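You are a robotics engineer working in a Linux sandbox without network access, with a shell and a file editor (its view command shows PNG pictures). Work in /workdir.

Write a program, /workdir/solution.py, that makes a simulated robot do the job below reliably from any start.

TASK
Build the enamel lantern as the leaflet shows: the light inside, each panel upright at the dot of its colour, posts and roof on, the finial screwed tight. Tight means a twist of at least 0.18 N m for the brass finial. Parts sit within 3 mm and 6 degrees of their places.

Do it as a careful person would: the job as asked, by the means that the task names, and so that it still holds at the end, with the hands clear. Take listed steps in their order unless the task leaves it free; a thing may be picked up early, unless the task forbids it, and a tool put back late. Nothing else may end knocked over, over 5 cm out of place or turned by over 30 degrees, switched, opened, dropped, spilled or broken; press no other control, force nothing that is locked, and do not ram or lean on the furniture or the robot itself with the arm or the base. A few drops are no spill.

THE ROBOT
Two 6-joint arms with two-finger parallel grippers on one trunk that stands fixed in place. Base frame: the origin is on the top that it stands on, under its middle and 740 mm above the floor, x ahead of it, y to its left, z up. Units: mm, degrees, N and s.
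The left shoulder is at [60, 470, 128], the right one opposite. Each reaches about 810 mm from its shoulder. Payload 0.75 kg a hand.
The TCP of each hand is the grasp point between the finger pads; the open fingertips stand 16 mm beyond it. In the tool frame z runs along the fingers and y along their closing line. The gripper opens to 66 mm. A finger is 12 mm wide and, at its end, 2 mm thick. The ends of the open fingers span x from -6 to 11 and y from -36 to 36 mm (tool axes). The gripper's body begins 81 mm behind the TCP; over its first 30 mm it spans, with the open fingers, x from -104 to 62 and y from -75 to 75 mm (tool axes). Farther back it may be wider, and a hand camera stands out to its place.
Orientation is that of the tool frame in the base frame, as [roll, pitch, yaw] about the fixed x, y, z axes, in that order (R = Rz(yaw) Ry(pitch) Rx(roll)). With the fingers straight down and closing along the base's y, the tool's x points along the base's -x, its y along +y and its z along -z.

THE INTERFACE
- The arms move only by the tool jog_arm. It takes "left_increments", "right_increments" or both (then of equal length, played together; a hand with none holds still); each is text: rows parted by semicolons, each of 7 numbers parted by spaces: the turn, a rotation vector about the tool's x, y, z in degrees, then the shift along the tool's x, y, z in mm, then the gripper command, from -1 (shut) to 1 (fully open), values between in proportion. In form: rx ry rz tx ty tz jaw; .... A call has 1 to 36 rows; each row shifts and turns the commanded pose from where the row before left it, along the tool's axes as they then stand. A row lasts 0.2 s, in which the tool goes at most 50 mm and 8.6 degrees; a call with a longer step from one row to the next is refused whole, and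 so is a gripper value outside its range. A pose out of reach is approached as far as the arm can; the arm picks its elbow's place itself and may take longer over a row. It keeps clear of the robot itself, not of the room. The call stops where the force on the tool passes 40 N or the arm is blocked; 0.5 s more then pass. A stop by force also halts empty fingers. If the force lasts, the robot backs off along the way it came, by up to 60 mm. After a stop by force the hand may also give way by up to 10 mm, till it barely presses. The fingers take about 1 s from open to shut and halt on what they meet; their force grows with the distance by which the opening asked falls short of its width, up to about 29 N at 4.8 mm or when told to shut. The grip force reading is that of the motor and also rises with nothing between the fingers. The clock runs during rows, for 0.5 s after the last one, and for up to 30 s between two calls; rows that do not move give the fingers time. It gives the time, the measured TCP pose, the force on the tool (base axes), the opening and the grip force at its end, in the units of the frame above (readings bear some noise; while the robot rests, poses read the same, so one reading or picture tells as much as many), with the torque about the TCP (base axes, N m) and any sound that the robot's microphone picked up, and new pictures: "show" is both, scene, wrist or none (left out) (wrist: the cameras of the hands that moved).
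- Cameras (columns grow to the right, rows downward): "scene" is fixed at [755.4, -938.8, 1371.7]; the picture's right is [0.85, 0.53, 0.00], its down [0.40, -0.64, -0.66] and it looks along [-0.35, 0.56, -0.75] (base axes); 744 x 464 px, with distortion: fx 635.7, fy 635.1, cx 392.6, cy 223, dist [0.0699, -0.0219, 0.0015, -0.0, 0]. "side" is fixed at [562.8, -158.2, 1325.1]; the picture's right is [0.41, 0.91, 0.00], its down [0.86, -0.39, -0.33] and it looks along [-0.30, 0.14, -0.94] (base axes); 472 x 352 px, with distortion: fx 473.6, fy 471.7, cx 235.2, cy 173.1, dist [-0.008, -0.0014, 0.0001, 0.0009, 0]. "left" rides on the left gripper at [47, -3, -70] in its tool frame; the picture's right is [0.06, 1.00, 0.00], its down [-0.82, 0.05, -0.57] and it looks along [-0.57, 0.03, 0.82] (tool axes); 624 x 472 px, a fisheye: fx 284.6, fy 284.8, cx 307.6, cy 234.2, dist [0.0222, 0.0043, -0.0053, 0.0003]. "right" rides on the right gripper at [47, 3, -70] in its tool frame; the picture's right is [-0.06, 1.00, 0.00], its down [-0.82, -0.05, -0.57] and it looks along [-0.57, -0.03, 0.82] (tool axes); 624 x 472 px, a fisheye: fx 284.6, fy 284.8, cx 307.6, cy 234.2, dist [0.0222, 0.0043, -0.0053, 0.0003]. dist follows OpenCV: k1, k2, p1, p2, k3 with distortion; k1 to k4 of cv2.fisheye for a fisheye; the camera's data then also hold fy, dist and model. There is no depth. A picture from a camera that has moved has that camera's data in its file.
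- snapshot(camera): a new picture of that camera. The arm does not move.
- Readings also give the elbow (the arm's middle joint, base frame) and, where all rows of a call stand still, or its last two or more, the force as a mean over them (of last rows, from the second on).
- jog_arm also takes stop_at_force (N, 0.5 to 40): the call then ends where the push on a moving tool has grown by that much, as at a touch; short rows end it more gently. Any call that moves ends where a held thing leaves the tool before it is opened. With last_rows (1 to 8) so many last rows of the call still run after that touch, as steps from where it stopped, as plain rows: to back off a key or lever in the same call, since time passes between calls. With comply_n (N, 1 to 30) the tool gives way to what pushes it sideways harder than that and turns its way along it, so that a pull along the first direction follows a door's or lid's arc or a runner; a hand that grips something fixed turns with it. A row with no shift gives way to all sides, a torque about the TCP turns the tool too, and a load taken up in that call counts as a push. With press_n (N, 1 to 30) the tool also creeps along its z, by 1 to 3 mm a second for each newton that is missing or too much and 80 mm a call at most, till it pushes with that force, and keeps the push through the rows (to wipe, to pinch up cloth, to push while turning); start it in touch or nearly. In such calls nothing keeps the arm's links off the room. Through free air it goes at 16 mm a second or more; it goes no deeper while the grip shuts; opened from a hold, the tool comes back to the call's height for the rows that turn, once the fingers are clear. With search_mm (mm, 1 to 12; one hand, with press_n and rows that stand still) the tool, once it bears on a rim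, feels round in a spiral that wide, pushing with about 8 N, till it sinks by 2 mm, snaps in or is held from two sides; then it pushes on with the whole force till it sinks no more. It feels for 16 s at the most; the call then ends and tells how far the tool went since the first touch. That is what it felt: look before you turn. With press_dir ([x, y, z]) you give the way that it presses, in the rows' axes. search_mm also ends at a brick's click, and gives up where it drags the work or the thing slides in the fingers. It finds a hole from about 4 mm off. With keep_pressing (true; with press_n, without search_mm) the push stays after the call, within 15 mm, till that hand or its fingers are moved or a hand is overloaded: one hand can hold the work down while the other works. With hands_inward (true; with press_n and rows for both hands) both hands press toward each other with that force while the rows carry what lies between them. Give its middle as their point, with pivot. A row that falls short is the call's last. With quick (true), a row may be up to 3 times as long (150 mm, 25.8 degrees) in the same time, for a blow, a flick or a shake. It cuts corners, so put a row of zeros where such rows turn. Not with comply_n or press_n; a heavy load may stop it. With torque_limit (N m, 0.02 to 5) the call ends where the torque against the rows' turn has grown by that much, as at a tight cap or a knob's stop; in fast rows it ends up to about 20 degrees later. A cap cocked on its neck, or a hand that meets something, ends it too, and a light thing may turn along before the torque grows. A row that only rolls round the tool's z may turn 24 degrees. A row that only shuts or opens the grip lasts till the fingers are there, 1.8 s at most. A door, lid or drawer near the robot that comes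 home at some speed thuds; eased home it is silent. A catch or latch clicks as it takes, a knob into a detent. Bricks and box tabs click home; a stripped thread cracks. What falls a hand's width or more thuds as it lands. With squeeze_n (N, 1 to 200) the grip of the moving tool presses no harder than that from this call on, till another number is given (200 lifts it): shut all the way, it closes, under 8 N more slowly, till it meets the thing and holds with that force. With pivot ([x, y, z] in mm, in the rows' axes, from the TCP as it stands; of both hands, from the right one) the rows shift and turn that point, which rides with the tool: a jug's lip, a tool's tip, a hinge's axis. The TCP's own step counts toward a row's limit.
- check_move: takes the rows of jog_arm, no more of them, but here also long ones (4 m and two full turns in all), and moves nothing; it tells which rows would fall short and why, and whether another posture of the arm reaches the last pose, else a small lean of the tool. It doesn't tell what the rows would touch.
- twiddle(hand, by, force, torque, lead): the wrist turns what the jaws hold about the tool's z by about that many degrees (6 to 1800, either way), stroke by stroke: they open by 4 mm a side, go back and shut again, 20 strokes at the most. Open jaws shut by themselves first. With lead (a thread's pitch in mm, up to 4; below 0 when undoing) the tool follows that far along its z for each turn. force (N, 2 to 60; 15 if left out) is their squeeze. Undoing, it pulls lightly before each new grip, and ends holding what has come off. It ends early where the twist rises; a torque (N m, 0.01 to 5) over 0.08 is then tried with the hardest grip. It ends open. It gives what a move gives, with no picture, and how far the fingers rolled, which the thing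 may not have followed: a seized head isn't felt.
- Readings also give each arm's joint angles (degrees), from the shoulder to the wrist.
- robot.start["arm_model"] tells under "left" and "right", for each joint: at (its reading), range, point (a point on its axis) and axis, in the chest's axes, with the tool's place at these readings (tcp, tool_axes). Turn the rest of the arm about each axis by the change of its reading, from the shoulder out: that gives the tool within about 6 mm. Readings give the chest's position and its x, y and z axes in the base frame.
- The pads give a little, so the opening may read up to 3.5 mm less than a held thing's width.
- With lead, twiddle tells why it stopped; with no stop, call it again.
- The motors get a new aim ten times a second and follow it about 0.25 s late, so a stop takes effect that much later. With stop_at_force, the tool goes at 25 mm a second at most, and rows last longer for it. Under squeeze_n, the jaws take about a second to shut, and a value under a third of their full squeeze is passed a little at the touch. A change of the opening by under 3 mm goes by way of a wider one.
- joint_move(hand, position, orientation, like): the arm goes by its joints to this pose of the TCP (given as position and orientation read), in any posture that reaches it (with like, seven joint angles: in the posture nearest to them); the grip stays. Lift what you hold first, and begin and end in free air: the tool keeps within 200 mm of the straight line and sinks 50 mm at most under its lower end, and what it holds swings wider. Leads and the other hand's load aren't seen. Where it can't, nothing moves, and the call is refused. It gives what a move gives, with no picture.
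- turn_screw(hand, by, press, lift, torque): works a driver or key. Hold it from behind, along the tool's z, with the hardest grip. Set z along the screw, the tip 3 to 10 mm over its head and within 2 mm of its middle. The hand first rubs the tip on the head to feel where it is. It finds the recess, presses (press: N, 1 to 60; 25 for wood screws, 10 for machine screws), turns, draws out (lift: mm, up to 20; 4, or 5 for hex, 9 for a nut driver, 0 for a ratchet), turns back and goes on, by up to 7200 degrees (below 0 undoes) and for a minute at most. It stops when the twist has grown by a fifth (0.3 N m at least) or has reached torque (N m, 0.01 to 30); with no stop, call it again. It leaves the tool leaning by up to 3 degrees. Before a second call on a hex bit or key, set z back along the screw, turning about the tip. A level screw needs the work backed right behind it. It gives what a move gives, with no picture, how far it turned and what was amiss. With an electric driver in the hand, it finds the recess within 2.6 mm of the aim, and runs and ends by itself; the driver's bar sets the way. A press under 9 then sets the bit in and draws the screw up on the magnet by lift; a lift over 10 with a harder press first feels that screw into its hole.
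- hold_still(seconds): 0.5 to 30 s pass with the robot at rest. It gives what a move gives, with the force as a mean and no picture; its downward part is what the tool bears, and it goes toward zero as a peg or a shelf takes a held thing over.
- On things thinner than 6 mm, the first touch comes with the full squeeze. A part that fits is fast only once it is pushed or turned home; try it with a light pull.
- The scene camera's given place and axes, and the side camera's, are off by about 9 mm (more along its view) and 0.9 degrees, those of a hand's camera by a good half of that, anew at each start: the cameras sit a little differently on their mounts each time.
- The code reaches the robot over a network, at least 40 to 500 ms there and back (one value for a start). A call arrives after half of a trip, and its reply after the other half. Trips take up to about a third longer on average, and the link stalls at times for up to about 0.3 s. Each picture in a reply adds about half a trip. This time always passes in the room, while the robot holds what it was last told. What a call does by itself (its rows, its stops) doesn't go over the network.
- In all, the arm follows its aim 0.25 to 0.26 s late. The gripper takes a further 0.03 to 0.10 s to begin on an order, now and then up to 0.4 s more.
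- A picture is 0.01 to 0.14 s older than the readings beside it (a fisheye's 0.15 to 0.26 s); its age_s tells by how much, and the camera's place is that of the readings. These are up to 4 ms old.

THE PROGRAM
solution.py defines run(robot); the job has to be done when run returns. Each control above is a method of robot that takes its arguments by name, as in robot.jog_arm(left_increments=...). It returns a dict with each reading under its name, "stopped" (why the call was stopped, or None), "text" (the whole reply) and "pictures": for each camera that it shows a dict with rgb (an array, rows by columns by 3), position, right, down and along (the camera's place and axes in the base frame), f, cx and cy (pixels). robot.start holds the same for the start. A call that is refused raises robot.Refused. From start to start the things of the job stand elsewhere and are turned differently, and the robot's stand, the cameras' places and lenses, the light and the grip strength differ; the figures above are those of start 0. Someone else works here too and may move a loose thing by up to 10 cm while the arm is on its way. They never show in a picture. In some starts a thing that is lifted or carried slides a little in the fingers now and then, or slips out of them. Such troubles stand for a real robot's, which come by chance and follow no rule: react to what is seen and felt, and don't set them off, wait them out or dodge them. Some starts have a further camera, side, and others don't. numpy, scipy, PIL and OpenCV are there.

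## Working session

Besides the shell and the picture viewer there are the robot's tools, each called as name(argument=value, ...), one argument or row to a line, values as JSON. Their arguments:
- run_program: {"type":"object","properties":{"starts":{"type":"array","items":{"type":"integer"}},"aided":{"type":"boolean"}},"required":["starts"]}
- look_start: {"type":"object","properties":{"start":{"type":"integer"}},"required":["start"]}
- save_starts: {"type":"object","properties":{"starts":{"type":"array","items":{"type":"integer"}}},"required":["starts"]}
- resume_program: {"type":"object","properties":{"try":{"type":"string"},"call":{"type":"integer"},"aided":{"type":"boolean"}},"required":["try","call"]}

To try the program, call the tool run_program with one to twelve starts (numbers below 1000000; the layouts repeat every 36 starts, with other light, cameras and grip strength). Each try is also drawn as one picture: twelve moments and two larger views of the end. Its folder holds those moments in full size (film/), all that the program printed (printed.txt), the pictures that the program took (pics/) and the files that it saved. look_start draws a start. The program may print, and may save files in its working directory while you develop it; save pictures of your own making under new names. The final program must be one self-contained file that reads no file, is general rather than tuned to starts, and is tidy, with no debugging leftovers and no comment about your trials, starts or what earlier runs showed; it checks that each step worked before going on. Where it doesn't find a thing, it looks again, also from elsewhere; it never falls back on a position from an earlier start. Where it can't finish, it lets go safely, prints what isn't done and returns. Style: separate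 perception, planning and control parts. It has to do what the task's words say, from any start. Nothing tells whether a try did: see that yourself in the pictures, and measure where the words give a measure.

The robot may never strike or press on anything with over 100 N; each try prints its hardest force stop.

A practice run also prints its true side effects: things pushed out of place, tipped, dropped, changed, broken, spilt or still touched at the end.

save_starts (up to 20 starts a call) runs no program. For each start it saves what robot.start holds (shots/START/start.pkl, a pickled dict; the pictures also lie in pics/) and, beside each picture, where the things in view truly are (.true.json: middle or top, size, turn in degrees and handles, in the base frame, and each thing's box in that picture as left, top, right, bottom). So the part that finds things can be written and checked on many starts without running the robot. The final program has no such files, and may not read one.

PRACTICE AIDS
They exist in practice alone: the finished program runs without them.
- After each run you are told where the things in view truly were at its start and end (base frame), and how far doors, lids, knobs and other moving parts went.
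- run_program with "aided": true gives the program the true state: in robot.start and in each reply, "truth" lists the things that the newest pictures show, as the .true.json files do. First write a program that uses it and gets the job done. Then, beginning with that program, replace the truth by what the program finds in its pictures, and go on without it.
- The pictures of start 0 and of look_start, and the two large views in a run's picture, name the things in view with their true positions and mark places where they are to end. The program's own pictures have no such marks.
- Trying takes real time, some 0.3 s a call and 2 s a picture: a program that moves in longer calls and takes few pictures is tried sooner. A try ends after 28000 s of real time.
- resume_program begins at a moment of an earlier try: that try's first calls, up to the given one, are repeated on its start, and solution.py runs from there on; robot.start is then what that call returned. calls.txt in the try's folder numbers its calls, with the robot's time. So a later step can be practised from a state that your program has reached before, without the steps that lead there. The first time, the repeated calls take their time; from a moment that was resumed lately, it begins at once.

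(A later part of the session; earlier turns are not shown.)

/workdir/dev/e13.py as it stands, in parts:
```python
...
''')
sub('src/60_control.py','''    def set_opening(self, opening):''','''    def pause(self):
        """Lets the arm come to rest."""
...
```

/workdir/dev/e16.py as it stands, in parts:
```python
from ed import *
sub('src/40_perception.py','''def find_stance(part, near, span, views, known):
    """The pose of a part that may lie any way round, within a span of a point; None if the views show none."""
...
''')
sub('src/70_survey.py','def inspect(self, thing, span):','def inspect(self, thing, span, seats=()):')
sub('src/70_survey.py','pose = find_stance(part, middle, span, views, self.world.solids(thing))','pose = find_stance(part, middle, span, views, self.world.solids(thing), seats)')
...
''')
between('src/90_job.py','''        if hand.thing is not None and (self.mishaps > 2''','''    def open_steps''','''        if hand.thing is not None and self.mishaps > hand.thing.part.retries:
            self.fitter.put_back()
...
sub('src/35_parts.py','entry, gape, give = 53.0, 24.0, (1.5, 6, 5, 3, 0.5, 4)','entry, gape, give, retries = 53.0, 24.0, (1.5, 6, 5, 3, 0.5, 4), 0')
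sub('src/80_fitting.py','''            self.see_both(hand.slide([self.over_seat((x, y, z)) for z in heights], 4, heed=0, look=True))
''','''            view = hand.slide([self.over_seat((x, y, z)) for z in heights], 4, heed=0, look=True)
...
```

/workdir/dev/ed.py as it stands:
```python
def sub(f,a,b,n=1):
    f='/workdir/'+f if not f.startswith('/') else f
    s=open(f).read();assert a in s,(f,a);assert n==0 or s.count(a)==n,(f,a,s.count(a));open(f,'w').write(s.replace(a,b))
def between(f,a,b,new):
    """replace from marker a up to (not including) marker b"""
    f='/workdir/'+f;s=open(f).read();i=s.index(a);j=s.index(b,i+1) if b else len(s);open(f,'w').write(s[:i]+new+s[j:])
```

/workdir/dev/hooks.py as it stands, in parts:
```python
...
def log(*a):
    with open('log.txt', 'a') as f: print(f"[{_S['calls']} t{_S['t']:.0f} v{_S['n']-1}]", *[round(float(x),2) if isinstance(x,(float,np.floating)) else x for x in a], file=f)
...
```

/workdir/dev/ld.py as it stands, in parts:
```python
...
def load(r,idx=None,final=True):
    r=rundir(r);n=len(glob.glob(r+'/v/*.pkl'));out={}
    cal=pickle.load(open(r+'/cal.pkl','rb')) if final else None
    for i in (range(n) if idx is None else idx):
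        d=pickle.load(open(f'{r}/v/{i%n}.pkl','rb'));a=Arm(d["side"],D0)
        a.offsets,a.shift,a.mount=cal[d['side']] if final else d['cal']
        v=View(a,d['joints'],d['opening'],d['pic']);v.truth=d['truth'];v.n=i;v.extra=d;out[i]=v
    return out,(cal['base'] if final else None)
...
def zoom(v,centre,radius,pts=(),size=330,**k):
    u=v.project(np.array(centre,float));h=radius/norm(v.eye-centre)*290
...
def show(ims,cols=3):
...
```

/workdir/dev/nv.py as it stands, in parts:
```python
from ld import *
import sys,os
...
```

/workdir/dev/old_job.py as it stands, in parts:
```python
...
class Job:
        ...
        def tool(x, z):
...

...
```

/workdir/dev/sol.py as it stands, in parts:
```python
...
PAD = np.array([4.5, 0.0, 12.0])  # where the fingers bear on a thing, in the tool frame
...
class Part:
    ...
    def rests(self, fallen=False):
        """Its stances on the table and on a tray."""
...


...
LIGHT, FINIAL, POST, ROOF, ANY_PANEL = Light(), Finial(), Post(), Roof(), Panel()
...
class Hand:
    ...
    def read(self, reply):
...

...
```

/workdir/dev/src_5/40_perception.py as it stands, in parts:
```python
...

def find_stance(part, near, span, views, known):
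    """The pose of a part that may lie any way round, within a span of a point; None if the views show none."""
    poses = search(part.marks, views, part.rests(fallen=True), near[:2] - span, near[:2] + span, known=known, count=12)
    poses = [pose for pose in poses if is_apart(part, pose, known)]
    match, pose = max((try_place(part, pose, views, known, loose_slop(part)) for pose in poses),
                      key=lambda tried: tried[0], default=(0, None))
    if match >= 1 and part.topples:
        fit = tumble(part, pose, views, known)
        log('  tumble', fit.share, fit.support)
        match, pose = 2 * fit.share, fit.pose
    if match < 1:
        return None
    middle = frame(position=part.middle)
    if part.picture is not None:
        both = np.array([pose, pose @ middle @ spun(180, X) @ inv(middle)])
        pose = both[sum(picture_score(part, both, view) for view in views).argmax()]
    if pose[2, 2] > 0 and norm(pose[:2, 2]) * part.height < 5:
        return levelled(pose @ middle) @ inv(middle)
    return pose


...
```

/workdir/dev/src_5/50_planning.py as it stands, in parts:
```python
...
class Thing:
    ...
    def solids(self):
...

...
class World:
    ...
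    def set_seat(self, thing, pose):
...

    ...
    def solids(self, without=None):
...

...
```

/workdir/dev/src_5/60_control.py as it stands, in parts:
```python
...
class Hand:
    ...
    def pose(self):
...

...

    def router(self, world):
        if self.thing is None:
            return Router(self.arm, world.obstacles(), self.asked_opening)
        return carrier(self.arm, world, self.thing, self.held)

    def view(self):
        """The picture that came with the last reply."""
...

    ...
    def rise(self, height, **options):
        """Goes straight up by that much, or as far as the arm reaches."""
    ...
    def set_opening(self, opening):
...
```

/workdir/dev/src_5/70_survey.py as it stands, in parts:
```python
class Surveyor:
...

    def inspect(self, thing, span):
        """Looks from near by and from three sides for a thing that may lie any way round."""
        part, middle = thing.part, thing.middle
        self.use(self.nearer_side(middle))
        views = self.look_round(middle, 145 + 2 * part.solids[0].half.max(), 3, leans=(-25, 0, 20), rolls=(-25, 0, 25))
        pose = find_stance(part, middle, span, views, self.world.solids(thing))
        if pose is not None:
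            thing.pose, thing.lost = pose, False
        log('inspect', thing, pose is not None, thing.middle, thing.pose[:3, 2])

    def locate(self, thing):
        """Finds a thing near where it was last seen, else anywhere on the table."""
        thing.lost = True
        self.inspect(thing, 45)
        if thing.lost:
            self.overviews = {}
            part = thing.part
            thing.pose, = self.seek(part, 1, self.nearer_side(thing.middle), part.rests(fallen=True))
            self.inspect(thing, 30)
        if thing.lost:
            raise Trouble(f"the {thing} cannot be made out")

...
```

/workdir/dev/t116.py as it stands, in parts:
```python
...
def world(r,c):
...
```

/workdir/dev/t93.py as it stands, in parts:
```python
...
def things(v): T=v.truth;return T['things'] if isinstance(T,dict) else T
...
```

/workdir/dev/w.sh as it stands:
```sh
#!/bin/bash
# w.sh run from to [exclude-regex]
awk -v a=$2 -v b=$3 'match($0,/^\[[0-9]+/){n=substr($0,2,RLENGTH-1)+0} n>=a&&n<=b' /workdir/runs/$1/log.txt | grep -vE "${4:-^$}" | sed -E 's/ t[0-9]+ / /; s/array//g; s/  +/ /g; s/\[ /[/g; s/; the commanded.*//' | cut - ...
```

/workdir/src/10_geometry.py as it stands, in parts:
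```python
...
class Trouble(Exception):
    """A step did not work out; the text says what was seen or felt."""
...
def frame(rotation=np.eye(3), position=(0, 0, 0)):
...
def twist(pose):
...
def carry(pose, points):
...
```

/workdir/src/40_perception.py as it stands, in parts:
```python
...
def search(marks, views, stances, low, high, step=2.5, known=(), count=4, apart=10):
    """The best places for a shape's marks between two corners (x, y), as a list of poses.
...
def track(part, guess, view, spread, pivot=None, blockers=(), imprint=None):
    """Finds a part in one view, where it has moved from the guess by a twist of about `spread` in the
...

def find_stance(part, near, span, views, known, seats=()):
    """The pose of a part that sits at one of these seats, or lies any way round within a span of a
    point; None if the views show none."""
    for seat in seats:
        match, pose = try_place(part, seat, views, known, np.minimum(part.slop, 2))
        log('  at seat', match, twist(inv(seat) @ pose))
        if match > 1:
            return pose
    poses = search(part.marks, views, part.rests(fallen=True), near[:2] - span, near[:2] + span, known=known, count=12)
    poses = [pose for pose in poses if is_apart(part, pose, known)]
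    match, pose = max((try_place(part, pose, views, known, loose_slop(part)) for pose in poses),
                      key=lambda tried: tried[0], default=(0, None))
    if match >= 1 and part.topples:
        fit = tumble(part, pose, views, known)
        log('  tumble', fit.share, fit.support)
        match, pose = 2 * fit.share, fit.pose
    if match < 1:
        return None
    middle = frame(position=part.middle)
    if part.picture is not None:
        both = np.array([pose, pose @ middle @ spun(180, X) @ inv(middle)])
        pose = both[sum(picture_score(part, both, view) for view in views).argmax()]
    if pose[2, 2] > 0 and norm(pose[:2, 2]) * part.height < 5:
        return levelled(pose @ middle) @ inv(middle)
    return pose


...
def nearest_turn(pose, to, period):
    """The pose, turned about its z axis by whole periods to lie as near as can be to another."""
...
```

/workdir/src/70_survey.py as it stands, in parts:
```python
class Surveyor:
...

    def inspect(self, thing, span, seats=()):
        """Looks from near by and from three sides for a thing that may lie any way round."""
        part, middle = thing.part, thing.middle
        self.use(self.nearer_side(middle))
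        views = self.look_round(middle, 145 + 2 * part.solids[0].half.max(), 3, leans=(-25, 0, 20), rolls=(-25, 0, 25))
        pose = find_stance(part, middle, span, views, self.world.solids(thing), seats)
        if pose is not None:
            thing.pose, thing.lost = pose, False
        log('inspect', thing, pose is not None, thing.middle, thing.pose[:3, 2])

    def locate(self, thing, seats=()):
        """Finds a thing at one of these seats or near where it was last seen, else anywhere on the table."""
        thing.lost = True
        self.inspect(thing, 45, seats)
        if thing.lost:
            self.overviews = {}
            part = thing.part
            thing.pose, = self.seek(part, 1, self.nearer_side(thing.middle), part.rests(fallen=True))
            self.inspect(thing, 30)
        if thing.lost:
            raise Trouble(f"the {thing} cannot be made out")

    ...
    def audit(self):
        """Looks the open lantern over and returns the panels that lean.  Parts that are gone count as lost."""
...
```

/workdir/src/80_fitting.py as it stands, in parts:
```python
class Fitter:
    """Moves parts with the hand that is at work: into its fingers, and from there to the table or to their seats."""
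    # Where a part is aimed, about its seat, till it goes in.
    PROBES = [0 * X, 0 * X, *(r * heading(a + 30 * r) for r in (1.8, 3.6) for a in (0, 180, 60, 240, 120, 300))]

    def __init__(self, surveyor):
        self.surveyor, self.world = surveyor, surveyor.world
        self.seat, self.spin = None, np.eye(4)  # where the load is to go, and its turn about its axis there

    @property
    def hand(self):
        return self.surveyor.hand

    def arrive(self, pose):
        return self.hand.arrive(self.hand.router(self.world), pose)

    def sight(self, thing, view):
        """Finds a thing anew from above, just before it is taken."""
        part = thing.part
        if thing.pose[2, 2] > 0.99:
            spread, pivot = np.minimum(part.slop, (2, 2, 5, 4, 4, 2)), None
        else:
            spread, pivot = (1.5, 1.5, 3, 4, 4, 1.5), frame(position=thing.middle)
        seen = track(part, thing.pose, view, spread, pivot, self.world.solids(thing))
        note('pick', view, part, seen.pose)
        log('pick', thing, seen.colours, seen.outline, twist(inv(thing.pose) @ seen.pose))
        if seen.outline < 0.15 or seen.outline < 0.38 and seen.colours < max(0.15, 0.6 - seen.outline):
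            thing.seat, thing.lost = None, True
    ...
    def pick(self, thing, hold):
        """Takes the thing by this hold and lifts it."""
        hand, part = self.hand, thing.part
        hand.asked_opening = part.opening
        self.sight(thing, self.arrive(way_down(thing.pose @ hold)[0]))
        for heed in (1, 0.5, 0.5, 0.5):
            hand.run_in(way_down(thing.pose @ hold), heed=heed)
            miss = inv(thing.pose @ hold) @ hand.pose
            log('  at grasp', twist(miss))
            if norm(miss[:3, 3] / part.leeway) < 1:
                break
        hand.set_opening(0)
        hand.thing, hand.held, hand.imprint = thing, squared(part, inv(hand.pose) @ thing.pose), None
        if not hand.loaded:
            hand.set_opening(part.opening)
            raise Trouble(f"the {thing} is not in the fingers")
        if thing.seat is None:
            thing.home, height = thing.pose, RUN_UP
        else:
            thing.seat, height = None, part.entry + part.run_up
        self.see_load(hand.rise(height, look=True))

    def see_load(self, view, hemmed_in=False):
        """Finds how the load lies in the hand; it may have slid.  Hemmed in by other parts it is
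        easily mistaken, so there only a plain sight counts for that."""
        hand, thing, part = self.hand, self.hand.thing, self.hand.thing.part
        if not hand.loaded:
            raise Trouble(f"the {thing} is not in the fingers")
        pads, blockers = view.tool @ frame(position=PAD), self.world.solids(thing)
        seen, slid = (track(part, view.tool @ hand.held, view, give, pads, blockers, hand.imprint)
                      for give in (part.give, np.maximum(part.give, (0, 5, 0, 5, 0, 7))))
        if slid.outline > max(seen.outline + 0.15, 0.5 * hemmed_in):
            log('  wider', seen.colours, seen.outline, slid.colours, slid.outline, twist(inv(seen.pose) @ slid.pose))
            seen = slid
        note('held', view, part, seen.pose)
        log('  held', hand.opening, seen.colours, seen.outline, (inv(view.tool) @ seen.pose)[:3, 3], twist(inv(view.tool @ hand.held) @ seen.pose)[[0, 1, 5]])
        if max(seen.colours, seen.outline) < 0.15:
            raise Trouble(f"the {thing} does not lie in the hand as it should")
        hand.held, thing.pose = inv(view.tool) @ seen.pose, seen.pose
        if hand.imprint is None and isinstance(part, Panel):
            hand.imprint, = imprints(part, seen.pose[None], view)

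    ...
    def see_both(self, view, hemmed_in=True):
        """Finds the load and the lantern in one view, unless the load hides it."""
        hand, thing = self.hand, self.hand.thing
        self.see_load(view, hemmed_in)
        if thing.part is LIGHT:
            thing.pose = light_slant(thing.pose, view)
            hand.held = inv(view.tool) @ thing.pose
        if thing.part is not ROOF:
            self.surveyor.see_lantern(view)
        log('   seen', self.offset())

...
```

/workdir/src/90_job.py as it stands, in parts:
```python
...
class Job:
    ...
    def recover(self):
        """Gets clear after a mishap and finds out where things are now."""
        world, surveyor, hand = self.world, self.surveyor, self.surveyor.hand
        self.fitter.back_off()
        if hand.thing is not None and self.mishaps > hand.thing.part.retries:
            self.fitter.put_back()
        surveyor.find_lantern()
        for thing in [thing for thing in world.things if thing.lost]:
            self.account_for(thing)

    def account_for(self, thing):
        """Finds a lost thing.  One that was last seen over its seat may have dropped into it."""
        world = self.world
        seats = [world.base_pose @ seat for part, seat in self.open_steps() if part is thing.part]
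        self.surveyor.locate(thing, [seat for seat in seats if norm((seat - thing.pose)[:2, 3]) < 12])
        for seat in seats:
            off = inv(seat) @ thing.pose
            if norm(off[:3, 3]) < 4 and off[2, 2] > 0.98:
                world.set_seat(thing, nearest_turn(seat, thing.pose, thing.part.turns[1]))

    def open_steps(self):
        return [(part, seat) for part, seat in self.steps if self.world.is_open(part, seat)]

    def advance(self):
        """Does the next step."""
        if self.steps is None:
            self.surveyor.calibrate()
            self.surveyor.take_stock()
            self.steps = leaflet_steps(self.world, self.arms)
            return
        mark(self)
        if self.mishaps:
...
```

```bash
cd /workdir/dev && cat > e17.py <<'EOF'
from ed import *
between('src/40_perception.py','def find_stance(','    poses = search(part.marks, views, part.rests(fallen=True)','''def find_stance(part, near, span, views, known):
    """The pose of a part that may lie any way round, within a span of a point; None if the views show none."""
''')
sub('src/70_survey.py','def inspect(self, thing, span, seats=()):','def inspect(self, thing, span):')
sub('src/70_survey.py','self.world.solids(thing), seats)','self.world.solids(thing))')
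sub('src/70_survey.py','''    def locate(self, thing, seats=()):
        """Finds a thing at one of these seats or near where it was last seen, else anywhere on the table."""
        thing.lost = True
        self.inspect(thing, 45, seats)
''','''    def locate(self, thing):
        """Finds a thing near where it was last seen, else anywhere on the table."""
        thing.lost = True
        self.inspect(thing, 45)
''')
between('src/90_job.py','''    def account_for''','''    def open_steps''','''    def account_for(self, thing):
        """Finds a lost thing.  A panel or post that was last seen over its seat may have dropped into it."""
        if isinstance(thing.part, (Panel, Post)) and self.take_as_seated(thing, (12, 12, 60)):
            with contextlib.suppress(Trouble):
                self.surveyor.audit()
        if thing.lost:
            self.surveyor.locate(thing)
            self.take_as_seated(thing, (4, 4, 4))

    def take_as_seated(self, thing, leeway):
        """Gives an upright thing the open seat that it is this near to; tells if there is one."""
        for part, seat in self.open_steps():
            seat = self.world.base_pose @ seat
            off = inv(seat) @ thing.pose
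            if part is thing.part and norm(off[:3, 3] / leeway) < 1 and off[2, 2] > 0.98:
                self.world.set_seat(thing, nearest_turn(seat, thing.pose, part.turns[1]))
                thing.lost = False
                return True
        return False

''')
EOF
python3 e17.py; cd .. && python3 build.py dev "RESUME='043_start167:296'" && sed -n '/^def leaflet_steps/,$p' src/50_planning.py
```

```text
2593 lines
def leaflet_steps(world, arms):
    """The parts and their seats in the leaflet's order.  Round the base the places farthest from the
    arm come first, so that the hand need not reach over what is built."""
    def far_first(side, seat):
        far = max(range(6), key=lambda k: norm((world.base_pose @ seat(k))[:3, 3] - arms[side].shoulder))
        return (far + np.array([0, 1, -1, 2, -2, 3])) % 6

    return [(LIGHT, frame(position=BASE.PLATE * Z)),
            *((PANELS[world.dots[k]], BASE.slot(k)) for k in far_first("right", BASE.slot)),
            *((POST, BASE.pin(k)) for k in far_first("left", BASE.pin)),
            (ROOF, frame(position=ROOF.SEAT * Z)), (FINIAL, frame(position=FINIAL.THREAD_START * Z))]


def way_in(part, goal):
    """A part's poses on its way to a goal: where it takes aim, where it turns straight down, where
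    its aim is checked, and where it is let go."""
    offsets = ((part.aside, 0, part.entry + part.run_up), (0, 0, part.entry + 3 * HOVER),
               (0, 0, part.entry + HOVER), (0, 0, max(part.release, 0)))
    return [goal @ frame(position=offset) for offset in offsets]


def way_down(pose, height=RUN_UP):
    return [shifted(pose, height * Z), pose]


def effort(router, poses, slack, room):
    """How awkward it is to lead the tool through these poses; infinite where that cannot be done with
    so many degrees of slack at the joints and so much room round the hand."""
    corners = []
    for pose in poses:
        corners.append(router.arm.joints(pose, spare=slack))
        if corners[-1] is None:
            return np.inf
    steps = [joints for a, b, p, q in zip(corners, corners[1:], poses, poses[1:])
             for joints in np.linspace(a, b, 2 + int(norm(p[:3, 3] - q[:3, 3]) / 20))]
    gap = router.clearance(*steps)
    spare = np.minimum(corners - JOINT_LOW, JOINT_HIGH - corners).min(0)
    if gap <= room:
        return np.inf
    return 8 / (gap + 1) + ramp(spare, 18, 0).sum() + abs(corners[-1][5]) / 400


def ranked_holds(router, part, way, grip, slack, room=None):
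    """The turns of a grip that lead a part along a way, as (effort, hold) with the easiest first."""
    room = max(0.3 * slack, -0.5) if room is None else room
    holds = [spun(angle) @ grip for angle in part.turns]
    rated = [(effort(router, [pose @ hold for pose in way], slack, room), hold) for hold in holds]
    return sorted((pair for pair in rated if np.isfinite(pair[0])), key=lambda pair: pair[0])


def carrier(arm, world, thing, held):
    """The router for an arm that carries the thing at this pose in the tool frame."""
    return Router(arm, world.obstacles(thing), thing.part.width, carry_balls(held, thing.part.balls))


def plan_delivery(arm, world, thing, held, start, way, spin):
    """The spin, this one if it will do, with which a carried thing gets to a way and along it."""
    placer, router = Router(arm, world.obstacles(thing), thing.part.width + 4), carrier(arm, world, thing, held)
    for slack in (2, -2):
        holds = [hold for _, hold in ranked_holds(placer, thing.part, way, spin @ inv(held), slack)]
        holds.sort(key=lambda hold: not np.allclose(hold @ held, spin))
        for hold in holds[:4]:
            if router.any_route(start, arm.joints(way[0] @ hold, slack)):
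                return hold @ held
    return None


# hold: the tool's pose in the part's frame; spin: the part's turn about its axis on the way.
Transfer = namedtuple("Transfer", "side thing hold spin way")


def plan_transfer(arms, world, things, way, choices, slack):
    """The easiest transfer of one of these like things along a way, by one of these grips, with the
    first arm that can do it; None if none can."""
    part = things[0].part
    for arm in arms:
        options, places = [], {}
        for thing, (rank, choice) in itertools.product(things, enumerate(choices)):
            picker, placer = (Router(arm, world.obstacles(thing), part.width + gap) for gap in (part.gape, 4))
            picks = ranked_holds(picker, part, way_down(thing.pose), choice, slack)[:2]
            if picks and rank not in places:
                places[rank] = ranked_holds(placer, part, way, choice, slack)[:3]
            options += [(a + b + 0.25 * rank, thing, pick, place) for a, pick in picks for b, place in places[rank]]
        for _, thing, pick, place in sorted(options, key=lambda option: option[0])[:12]:
            start, goal = arm.joints(way_down(thing.pose)[0] @ pick), arm.joints(way[0] @ place)
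            if (carrier(arm, world, thing, inv(pick)).route(start, goal)
                    and Router(arm, world.obstacles(), part.opening).route(arm.rest, start)):
                return Transfer(arm.side, thing, pick, place @ inv(pick), way)
    return None


def free_spots(world, thing, stances):
    """Ways down to the spots where there is room for the thing in one of these stances, the nearest first."""
    obstacles = world.obstacles(thing)[1:]
    poses = [shifted(stance, spot) for spot in sorted(world.spots, key=lambda spot: norm(spot - thing.middle))
             for stance in stances]
    return (way_down(pose, RUN_UP + TRAY_TOP) for pose in poses
            if gaps(carry_balls(pose, thing.part.balls), obstacles).min() > 25)


def plan_staging(arms, world, thing, stances, onward, slack):
    """The transfer that sets a thing down in one of these stances, at a spot where it can easily be
    taken by one of the onward grips, each given as (arm, grip); None if there is none."""
    part = thing.part
    routers = {arm: Router(arm, world.obstacles(thing), part.opening) for arm in arms}
    choices = [choice for choice in part.table_grips if any(
        ranked_holds(router, part, way_down(thing.pose), choice, slack) for router in routers.values())]
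    for ease, few in ((16, len(part.turns) / 12), (8, 0)) if choices else ():
        downs = (down for down in free_spots(world, thing, stances) if any(
            len(ranked_holds(routers[arm], part, down, choice, ease, 1)) > few for arm, choice in onward))
        for down in itertools.islice(downs, 25):
            transfer = plan_transfer(arms, world, [thing], down, choices, slack)
            if transfer:
                return transfer
    return None


def plan_fetch(arms, world, things, way):
    """The next transfer that gets one of these like things toward a way: along it if that can be done,
    else to a spot where the thing is stood up, else to one where it lies the right way for that."""
    thing, part = things[0], things[0].part
    arms = sorted(arms, key=lambda arm: norm(arm.shoulder - thing.middle))

    def transfers():
        for slack in (5, 2):
            yield plan_transfer(arms, world, things, way, part.grips, slack)
        for slack in (5, 2):
            fitting = [(arm, choice) for arm in arms for choice in part.grips
                       if ranked_holds(Router(arm, world.obstacles(thing), part.width + 4), part, way, choice, slack)]
            yield plan_staging(arms, world, thing, [np.eye(4)], fitting, slack)
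        yield plan_staging(arms, world, thing, part.lying, list(itertools.product(arms, part.raising_grips)), 2)

    for transfer in filter(None, transfers()):
        return transfer
    raise Trouble(f"the {thing} cannot be brought to its place from where it is")


def wrist_range(arm, pose):
    """The ends of the longest turn about its own axis that the hand can make at this place."""
    router, joints = Router(arm, FIXTURES, FULL_OPENING), arm.drawn_joints(pose)
    runs = itertools.groupby(range(-160, 161, 10),
                             lambda angle: router.clearance(np.r_[joints[:5], arm.sign * angle]) > 14)
    longest = max((list(run) for free, run in runs if free), key=len)
    return longest[0], longest[-1]


def plan_approach(arms, world, thing, way, choices, opening):
    """The side and the hold with which empty fingers most easily get along a way to a thing that stays
    where it is.  Each choice is (drawback, grip), and the first arm is preferred."""
    options = [(cost + drawback + 3 * rank, arm, hold) for rank, arm in enumerate(arms) for drawback, choice in choices
               for cost, hold in ranked_holds(Router(arm, world.obstacles(thing), opening), thing.part, way, choice, 2)]
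    for _, arm, hold in sorted(options, key=lambda option: option[0])[:30]:
        if Router(arm, world.obstacles(), opening).route(arm.rest, arm.joints(way[0] @ hold)):
            return arm.side, hold
    raise Trouble(f"the fingers do not get at the {thing}")
```

resume_program(
  try="043_start167",
  call=296,
)

```text
start 167: the program ran to its end; ended at 1439 s after 40 calls; force stops 0; side effects: none; picture: runs/045_start167/film.png
truly, at the start (base frame, mm): lantern base middle [230.0, -2.0, 94.0], turned 63.0 degrees; blue crane panel middle [200.0, -280.0, 67.0], turned 90.0 degrees; teal pine panel middle [125.0, -190.0, 67.0], turned 90.0 degrees; yellow blossom panel middle [50.0, -280.0, 67.0], turned 90.0 degrees; blue crane panel middle [50.0, -190.0, 67.0], turned 90.0 degrees; teal pine panel middle [200.0, -190.0, 67.0], turned 90.0 degrees; yellow blossom panel middle [125.0, -280.0, 67.0], turned 90.0 degrees; red lantern post middle [95.0, 195.0, 63.0], turned 90.0 degrees; red lantern post middle [95.0, 255.0, 63.0], turned 90.0 degrees; red lantern post middle [95.0, 315.0, 63.0], turned 90.0 degrees; red lantern post middle [40.0, 195.0, 63.0], turned 90.0 degrees; red lantern post middle [40.0, 255.0, 63.0], turned 90.0 degrees; red lantern post middle [40.0, 315.0, 63.0], turned 90.0 degrees; cream ring light middle [288.0, -343.0, 24.0], turned 96.0 degrees; green lantern roof middle [258.0, 293.0, 34.0], turned 157.0 degrees; brass finial middle [292.0, -201.0, 30.0], turned -133.0 degrees
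truly, at the end (base frame, mm): lantern base middle [230.0, -2.0, 94.0], turned 63.0 degrees; blue crane panel middle [226.0, 55.0, 75.0], turned 4.0 degrees; teal pine panel middle [281.0, -27.0, 75.0], turned 63.0 degrees; yellow blossom panel middle [187.0, -29.0, 75.0], turned -57.0 degrees; blue crane panel middle [232.0, -53.0, 75.0], turned -177.0 degrees; teal pine panel middle [179.0, 24.0, 75.0], turned -116.0 degrees; yellow blossom panel middle [278.0, 29.0, 75.0], turned 123.0 degrees; red lantern post middle [266.0, -57.0, 83.0], turned -29.0 degrees; red lantern post middle [296.0, 2.0, 83.0], turned -11.0 degrees; red lantern post middle [95.0, 315.0, 63.0], turned 90.0 degrees; red lantern post middle [185.0, -54.0, 97.0], turned 13.0 degrees; red lantern post middle [40.0, 255.0, 63.0], turned 90.0 degrees; red lantern post middle [40.0, 315.0, 63.0], turned 90.0 degrees; cream ring light middle [230.0, -2.0, 37.0], turned -21.0 degrees; green lantern roof middle [258.0, 293.0, 34.0], turned 157.0 degrees; brass finial middle [292.0, -201.0, 30.0], turned -133.0 degrees
```

```bash
cd /workdir && bash dev/w.sh 045_start167 0 999 '  base' 200; cat runs/045_start167/printed.txt; head -3 runs/045_start167/replies.txt | cut -c1-500
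```

```text
[296 v1] MARK
[299 v3] find lantern [-0.25 -0.27 0.16 -1.35 -1.1 -1.89]
[306 v9] leans [(213, -7.0, 3.5), (32, 0.25, 3.6), (93, -0.25, 3.7), (272, -7.0, 3.8), (332, 0.25, 4.6), (153, 0.0, 4.1)] reds [[2.91 0.67 3.28]
 [3.75 3.3 3.8 ]]
[309 v12] inspect post False [204.83 -60.56 75.33] [-0.01 -0.02 1. ]
[336 v36] MISHAP a post is nowhere to be seen
[336 v36] TROUBLE a post is nowhere to be seen
[336 v36] END real 928 cpu 6
297 jog_arm 3.7 {} t: 1296.4 | left_position: [210.7, -53.5, 231.0] | left_orientation: [-179.3, 20.1, 151.5] | left_force: [-2.8, 12.7, -6.0] | left_ft_torque: [-0.06, -0.05, 0.09] | left_opening: 10.9 | left_grasp_force: 33.5 | left_joint angles: [79.4, 30.5, 0.0, 47.6, -15.0, 88.5, 49.3] | left_elbow: [96.4, 269.0, 356.2] | right_position: [292.8, -434.4, 260.7] | right_orientation: [179.8, 1.9, -120.8] | right_force: [-0.3, 0.7, 0.0] | right_ft_torque: [0.03, 0.01, 0.0] | right_opening: 66.0
298 jog_arm 3.4 {'show': 'wrist'} t: 1299.1 | left_position: [165.2, 42.5, 258.7] | left_orientation: [-178.0, -2.2, 148.6] | left_force: [2.6, -11.4, 4.4] | left_mean force: [2.23, -10.85, 4.38] | left_ft_torque: [0.04, -0.03, 0.08] | left_opening: 66.3 | left_grasp_force: 0.0 | left_joint angles: [74.8, 17.6, 0.0, 60.4, 3.0, 102.2, 44.0] | left_elbow: [100.7, 326.9, 397.2] | right_position: [292.8, -434.4, 260.7] | right_orientation: [179.8, 1.9, -120.8] | right_force: [-0.5, 0.5, 1.2] | right
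299 jog_arm 2.6 {'quick': True, 'show': 'wrist'} t: 1303.2 | left_position: [375.6, 112.4, 183.4] | left_orientation: [-159.6, 34.6, 58.8] | left_force: [-9.0, 5.4, -1.2] | left_mean force: [-9.08, 5.71, -2.3] | left_ft_torque: [0.05, -0.06, 0.1] | left_opening: 66.3 | left_grasp_force: 0.1 | left_joint angles: [35.1, 36.5, 0.0, 52.9, 35.8, 108.7, -86.3] | left_elbow: [246.6, 338.9, 331.2] | right_position: [292.8, -434.4, 260.7] | right_orientation: [179.8, 1.9, -120.8] | right_force: [0.0, 0.5
```

```bash
cd /workdir && cat > dev/t117.py <<'EOF'
import re,glob,collections,numpy as np
O=collections.defaultdict(list)
for r in sorted(glob.glob('/workdir/runs/0[34]*')):
    try: L=open(r+'/log.txt').read().splitlines()
    except: continue
    if int(r.split('/')[-1][:3])<33: continue
    cur=None;first=False
    for l in L:
        m=re.match(r'\[(\d+) t\d+ v(\d+)\]\s+(\S+) ?(.*)',l)
        if not m: continue
        if m[3]=='pick': cur=[w for w in ('post','panel','light','roof','finial') if w in m[4]][0];O[cur].append([r[14:],m[1],[],None])
        if m[3]=='held' and cur:
            n=[float(x) for x in re.findall(r'-?\d+\.?\d*',m[4])];O[cur][-1][2].append(n[0])
            if O[cur][-1][3] is None: O[cur][-1][3]=n[-1]
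for k,v in O.items():
    v=[x for x in v if x[2]];mn=np.array([min(x[2]) for x in v]);print(k,len(v),np.percentile(mn,[0,1,5,50,100]))
    med=np.median(mn);print('   ',[(x[0],x[1],x[2][0],min(x[2]),x[3]) for x in v if min(x[2])<med-1.2 or abs(x[3])>4.5])
EOF
python3 dev/t117.py; grep -E '^42[789] ' runs/043_start163/replies.txt | grep -oE 'right_opening: [0-9.]+'
```

```text
light 49 [36.7   36.796 37.    38.1   38.9  ]
    [('038_start155', '34', 38.0, 36.7, -0.9)]
panel 290 [44.7 44.7 44.8 45.1 45.7]
    [('037_start126', '86', 45.2, 45.2, -13.73), ('038_start149', '61', 44.9, 44.9, -14.83), ('038_start151', '114', 45.2, 45.2, -15.07), ('043_start161', '96', 44.9, 44.9, -15.46)]
post 266 [11.2 13.9 14.1 14.5 15. ]
    [('037_start139', '142', 14.6, 14.6, -4.55), ('043_start167', '287', 12.6, 11.2, -4.66)]
roof 44 [31.6   31.686 31.9   32.5   33.8  ]
    []
finial 59 [24.7   24.758 25.1   25.9   26.6  ]
    []
right_opening: 26.1
right_opening: 16.5
right_opening: 16.5
```

```bash
cd /workdir && grep -E '^(42[6789]|43[01]) ' runs/043_start163/replies.txt | sed -E 's/left_[a-z_ ]+: (\[[^]]*\]|[-0-9.]+) \| //g; s/right_(joint|elbow|ft)[a-z_ ]*: \[[^]]*\]//g' | cut -c1-420; cd dev; python3 nv.py 043_start163 231fn 232fn 233fn s=330 c=3
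```

```text
426 jog_arm 2.1 {} t: 1717.4 | right_position: [331.8, -26.9, 20.3] | right_orientation: [-178.9, -0.2, -135.1] | right_force: [1.2, 1.9, 2.0] |  | right_opening: 47.0 | right_grasp_force: 0.1 |  |  | right joints allow a turn about the tool's z of: [160.0, -190.0] | chest position: [0.1, 0.1, 128.1] | chest axes: [[1.0, 0.0, 0.0], [0.0, 1.0, 0.0], [0.0, 0.0, 1.0]]
427 jog_arm 0.7 {} t: 1718.9 | right_position: [330.9, -27.0, 19.4] | right_orientation: [-179.0, -0.3, -135.2] | right_force: [1.3, 0.8, 5.0] | right_mean force: [0.9, 0.72, 3.58] |  | right_opening: 26.1 | right_grasp_force: 33.3 |  |  | right joints allow a turn about the tool's z of: [160.0, -190.0] | chest position: [0.1, 0.1, 128.1] | chest axes: [[1.0, 0.0, 0.0001], [0.0, 1.0, 0.0], [-0.0001, 0.0, 1.0]]
428 jog_arm 2.6 {'show': 'wrist'} t: 1721.9 | right_position: [329.6, -28.3, 46.9] | right_orientation: [-178.9, -0.7, -135.2] | right_force: [1.1, 0.7, -5.0] | right_mean force: [0.58, 0.52, -4.54] |  | right_opening: 16.5 | right_grasp_force: 32.9 |  |  | right joints allow a turn about the tool's z of: [160.0, -190.0] | chest position: [0.1, 0.1, 128.1] | chest axes: [[1.0, 0.0, 0.0], [0.0, 1.0, 0.0], [0.0, 0.0, 1
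429 jog_arm 2.3 {} t: 1725.5 | right_position: [329.1, -28.1, 107.2] | right_orientation: [-178.9, -0.8, -135.7] | right_force: [-0.1, 0.1, -3.8] |  | right_opening: 16.5 | right_grasp_force: 32.6 |  |  | right joints allow a turn about the tool's z of: [160.0, -190.0] | chest position: [0.1, 0.1, 128.1] | chest axes: [[1.0, 0.0, 0.0], [0.0, 1.0, 0.0], [0.0, 0.0, 1.0]]
430 jog_arm 2.7 {'show': 'wrist'} t: 1729.9 | right_position: [137.0, -74.9, 372.4] | right_orientation: [160.3, 2.2, -151.3] | right_force: [2.8, 7.1, 6.0] | right_mean force: [2.99, 7.24, 5.82] |  | right_opening: 65.9 | right_grasp_force: 0.0 |  |  | right joints allow a turn about the tool's z of: [120.0, -220.0] | chest position: [0.1, 0.1, 128.1] | chest axes: [[1.0, 0.0, 0.0], [0.0, 1.0, 0.0], [0.0, 0.0, 1.0]]
431 jog_arm 2.7 {'quick': True, 'show': 'wrist'} t: 1734.5 | right_position: [276.8, -120.5, 295.0] | right_orientation: [-161.1, 29.3, -32.1] | right_force: [5.6, 6.0, 2.9] | right_mean force: [5.26, 5.71, 3.89] |  | right_opening: 65.9 | right_grasp_force: 0.1 |  |  | right joints allow a turn about the tool's z of: [270.0, -70.0] | chest position: [0.1, 0.1, 128.1] | chest axes: [[1.0, 0.0, 0.0], [0.0, 1.0, 0.0], 
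```

View /workdir/pics/m.png

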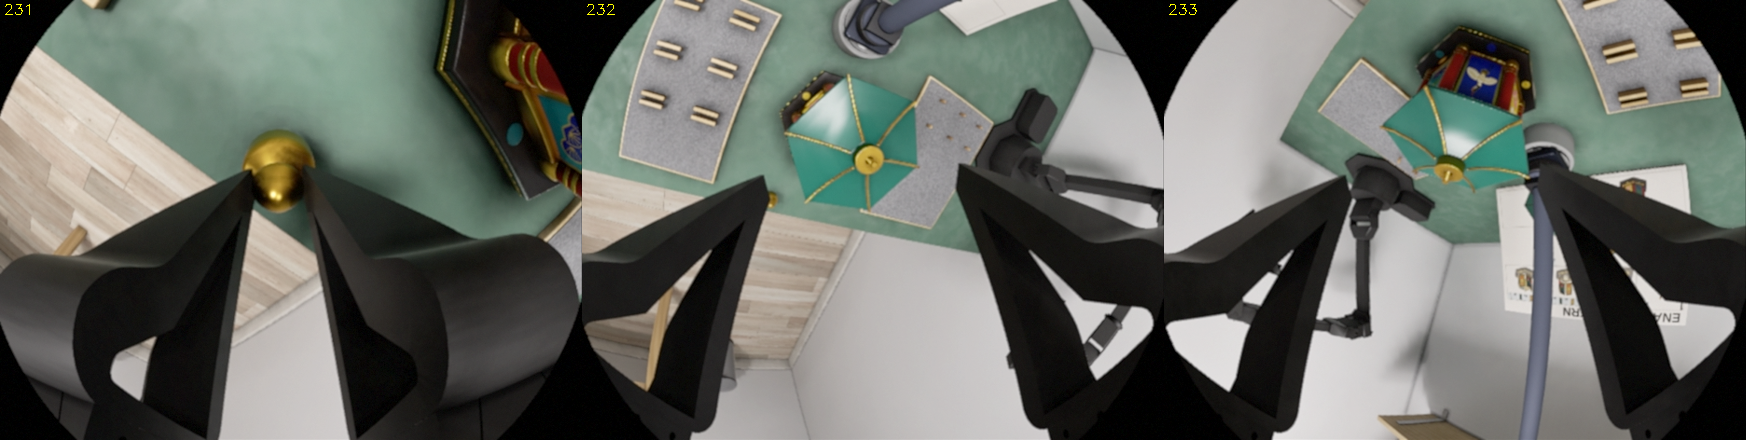

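```bash
cd /workdir/dev && cat > e18.py <<'EOF'
from ed import *
between('src/60_control.py','''    @property
    def loaded(self):''','''    def router(self''','''    @property
    def loaded(self):
        """Whether the thing is still in the fingers, if only by a narrow end."""
        return self.thing is not None and 0.4 < self.opening / self.thing.part.width < 1.15

    @property
    def firm(self):
        """Whether the opening is that of the thing where it is meant to be gripped."""
        return self.loaded and -3.2 < self.opening - self.thing.part.width < 2.5

''')
sub('src/80_fitting.py','''        if not hand.loaded:
            hand.set_opening(part.opening)
''','''        if not hand.firm:
            hand.set_opening(part.opening)
''')
sub('src/80_fitting.py','''        self.see_load(hand.rise(height, look=True))

''','''        self.see_load(hand.rise(height, look=True))
        self.check_grip()

    def check_grip(self):
        if not self.hand.firm:
            raise Trouble(f"the {self.hand.thing} has slid too far in the fingers")

''')
sub('src/80_fitting.py','''        seen, slid = (track(part, view.tool @ hand.held, view, give, pads, blockers, hand.imprint)
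                      for give in (part.give, np.maximum(part.give, (0, 5, 0, 5, 0, 7))))
''','''        wide = np.maximum(part.give, (0, 5, 0, 5, 0, 7 if hand.firm else 14))
        seen, slid = (track(part, view.tool @ hand.held, view, give, pads, blockers, hand.imprint)
                      for give in (part.give, wide))
''')
sub('src/80_fitting.py','''        self.see_load(view, hemmed_in)
        if thing.part is LIGHT:
''','''        self.see_load(view, hemmed_in)
        self.check_grip()
        if thing.part is LIGHT:
''')
sub('src/90_job.py','if hand.thing is not None and self.mishaps > hand.thing.part.retries:','if hand.thing is not None and (self.mishaps > hand.thing.part.retries or not hand.firm):')
EOF
python3 e18.py; cd .. && python3 build.py && cat > dev/t118.py <<'EOF'
from t116 import *
w,steps,st=world('043_start163',428);i,held=st['loads']['right'];th=w.things[i]
v=load('043_start163',[231],final=False)[0][231];ims=[]
for z in (3,7,14,20):
    s=track(FINIAL,v.tool@held,v,np.maximum(FINIAL.give,(0,5,0,5,0,z)),v.tool@frame(position=PAD),w.solids(th));print(z,s.colours,s.outline,twist(inv(v.tool@held)@s.pose),(inv(v.tool)@s.pose)[:3,3],s.pose[:3,3])
    ims.append(zoom(v,carry(s.pose,19*Z),30,[(E(FINIAL,s.pose,v),(255,0,255))],size=330,r=18))
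show(ims,4)
EOF
cd dev; python3 t118.py
```

```text
2605 lines
3 0.02463972568511963 0.24371133815197418 [ 0.23  0.03  0.02 -0.51  3.07 -0.16] [ 5.33  0.31 19.59] [323.72 -31.91  30.64]
7 0.2573317885398865 0.6026790418932095 [ -1.21  -0.18   0.03   0.23   0.54 -19.09] [ 2.66  0.36 38.52] [325.18 -30.24  11.65]
14 0.24372825026512146 0.5633790223465717 [ -4.63  -1.14   0.1    1.08  -3.28 -22.08] [-1.26  0.19 41.51] [328.01 -27.62   8.57]
20 0.3524068295955658 0.6101277811378258 [  1.38   0.28  -0.02   0.24   0.46 -21.28] [ 2.57  0.35 40.71] [325.21 -30.22   9.45]
```

View /workdir/pics/m.png

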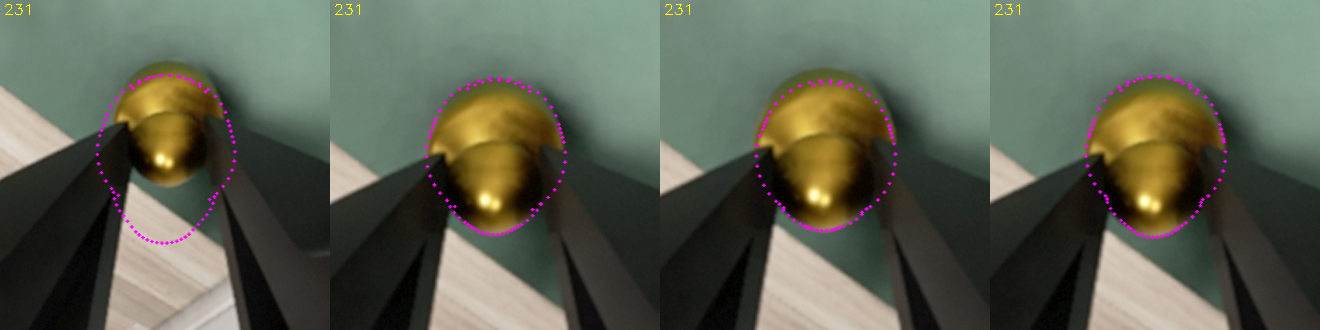

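```bash
cd /workdir/dev && python3 - <<'EOF'
from ed import *
sub('src/80_fitting.py','''        wide = np.maximum(part.give, (0, 5, 0, 5, 0, 7 if hand.firm else 14))
        seen, slid = (track(part, view.tool @ hand.held, view, give, pads, blockers, hand.imprint)
                      for give in (part.give, wide))
''','''        seen, slid = (track(part, view.tool @ hand.held, view, give, pads, blockers, hand.imprint)
                      for give in (part.give, np.maximum(part.give, (0, 5, 0, 5, 0, 7))))
''')
EOF
cd .. && python3 build.py dev "RESUME='043_start163:428'"
```

```text
2604 lines
```

resume_program(
  try="043_start163",
  call=428,
)

```text
start 163: the program ran to its end; ended at 2045 s after 88 calls; force stops 0; side effects: none; picture: runs/046_start163/film.png
truly, at the start (base frame, mm): lantern base middle [166.0, 27.0, 94.0], turned 96.0 degrees; blue crane panel middle [207.0, -267.0, 67.0], turned 87.0 degrees; teal pine panel middle [137.0, -173.0, 67.0], turned 87.0 degrees; yellow blossom panel middle [58.0, -259.0, 67.0], turned 87.0 degrees; blue crane panel middle [62.0, -169.0, 67.0], turned 87.0 degrees; teal pine panel middle [212.0, -177.0, 67.0], turned 87.0 degrees; yellow blossom panel middle [132.0, -263.0, 67.0], turned 87.0 degrees; red lantern post middle [95.0, 195.0, 63.0], turned 90.0 degrees; red lantern post middle [95.0, 255.0, 63.0], turned 90.0 degrees; red lantern post middle [95.0, 315.0, 63.0], turned 90.0 degrees; red lantern post middle [40.0, 195.0, 63.0], turned 90.0 degrees; red lantern post middle [40.0, 255.0, 63.0], turned 90.0 degrees; red lantern post middle [40.0, 315.0, 63.0], turned 90.0 degrees; cream ring light middle [247.0, -265.0, 29.0], turned 95.0 degrees; green lantern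 roof middle [220.0, 255.0, 34.0], turned 90.0 degrees; brass finial middle [297.0, -99.0, 14.0], turned -170.0 degrees
truly, at the end (base frame, mm): lantern base middle [166.0, 26.0, 94.0], turned 95.0 degrees; blue crane panel middle [132.0, 73.0, 75.0], turned -145.0 degrees; teal pine panel middle [109.0, 20.0, 75.0], turned 95.0 degrees; yellow blossom panel middle [143.0, -26.0, 75.0], turned -25.0 degrees; blue crane panel middle [199.0, -21.0, 75.0], turned 35.0 degrees; teal pine panel middle [223.0, 32.0, 75.0], turned 95.0 degrees; yellow blossom panel middle [191.0, 78.0, 75.0], turned 155.0 degrees; red lantern post middle [172.0, -40.0, 83.0], turned 78.0 degrees; red lantern post middle [112.0, -12.0, 83.0], turned 4.0 degrees; red lantern post middle [106.0, 54.0, 83.0], turned 170.0 degrees; red lantern post middle [227.0, -1.0, 82.0], turned 140.0 degrees; red lantern post middle [220.0, 65.0, 83.0], turned -130.0 degrees; red lantern post middle [160.0, 92.0, 83.0], turned -130.0 degrees; cream ring light middle [166.0, 27.0, 37.0], turned 71.0 degrees; green lantern roof middle [166.0, 26.0, 151.0], turned 95.0 degrees; brass finial middle [166.0, 26.0, 194.0], turned 41.0 degrees
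```

```bash
cd /workdir; bash dev/w.sh 046_start163 0 452 '  base|  roof ' 160; cat runs/046_start163/printed.txt; cd dev; python3 undefined.py | tail -30; awk 'length>120{print FILENAME": "FNR": "length}' sol.py
```

```text
[428 v1] MARK
[431 v2] wider 0.04 0.28 0.22 0.64 [-2.28 -0.58 -0.04 0.46 -2.21 -16.91]
[431 v2] held 16.2 0.22 0.64 [2.49 0.3 38.37] [-2.19 -0.5 -18.94]
[433 v2] set down 10.0 [329.61 -29.81 5.12]
[434 v2] set down 0 [330.28 -28.69 3.16]
[439 v4] find lantern [-0.7 -0.08 -0.06 1.05 -0.92 2.3 ]
[441 v5] pick finial 0.66 0.83 [0.57 0.02 -0.01 0.23 -0.16 0.47]
[442 v5] at grasp [-0.3 -0.1 0.06 0.57 0.76 -0.21]
[444 v6] held 25.8 0.5 0.63 [1.16 0.33 19.96] [-0.43 -0.07 -1.37]
[444 v6] insert finial right [78.98 33.78 45.24 -2.43 101.09 -105.6 ] 0.54
[445 v7] held 25.8 0.48 0.46 [1.09 0.34 19.67] [0.28 0.09 0.3 ]
[445 v7] seen [0.61 -2.81 28.06]
[446 v8] held 25.8 0.42 0.44 [1.42 0.34 19.53] [0.39 0.12 0.14]
[446 v8] seen [-0.21 0.61 9.69]
[447 v8] tried [1.29 -0.63 1.97] [4.9, 13.6, 7.2]
[448 v9] held 25.8 0.44 0.45 [1.6 0.26 19.27] [0.59 0.17 0.26]
[448 v9] seen [1.2 -0.7 2.16]
[448 v9] home [1.2 -0.7 2.16] [-1.7, -9.1, -1.4] -0.18
[450 v10] RELEASED 0.41 0.58 [0.54 0.8 0.24 -0.37 1.28 2.19]
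[450 v10] MARK
unused local moved in misses
unused local swing in straight
unused local arm in rows_needed
unused local kind in fitted
unused local part in loose
unused local without in thing_solids
unused local goal in way_in
unused local router in ranked_holds
unused local way in ranked_holds
unused local grip in ranked_holds
unused local stances in free_spots
unused local choices in plan_approach
unused local at in paced
unused local speed in travel
unused local way in run_in
unused local advance in roll
unused local start in roll
unused local router in visit
unused local router in look_over
unused local fit in sight_base
unused local arm in genexpr
unused local views in dot_shares
unused local blockers in dot_shares
unused local view in lean_scores
unused local x in put_home
unused local y in put_home
unused local robot in __init__
attrs not defined: {'rounding': 144, '_replace': 1230, 'Refused': 1803, 'suppress': 2297, 'jog_arm': 1802}
never used: []
long lines: [747, 2012, 2089, 2119, 2509, 2591]
sol.py: 747: 124
sol.py: 2012: 124
sol.py: 2089: 121
sol.py: 2119: 122
sol.py: 2509: 123
sol.py: 2591: 121
```

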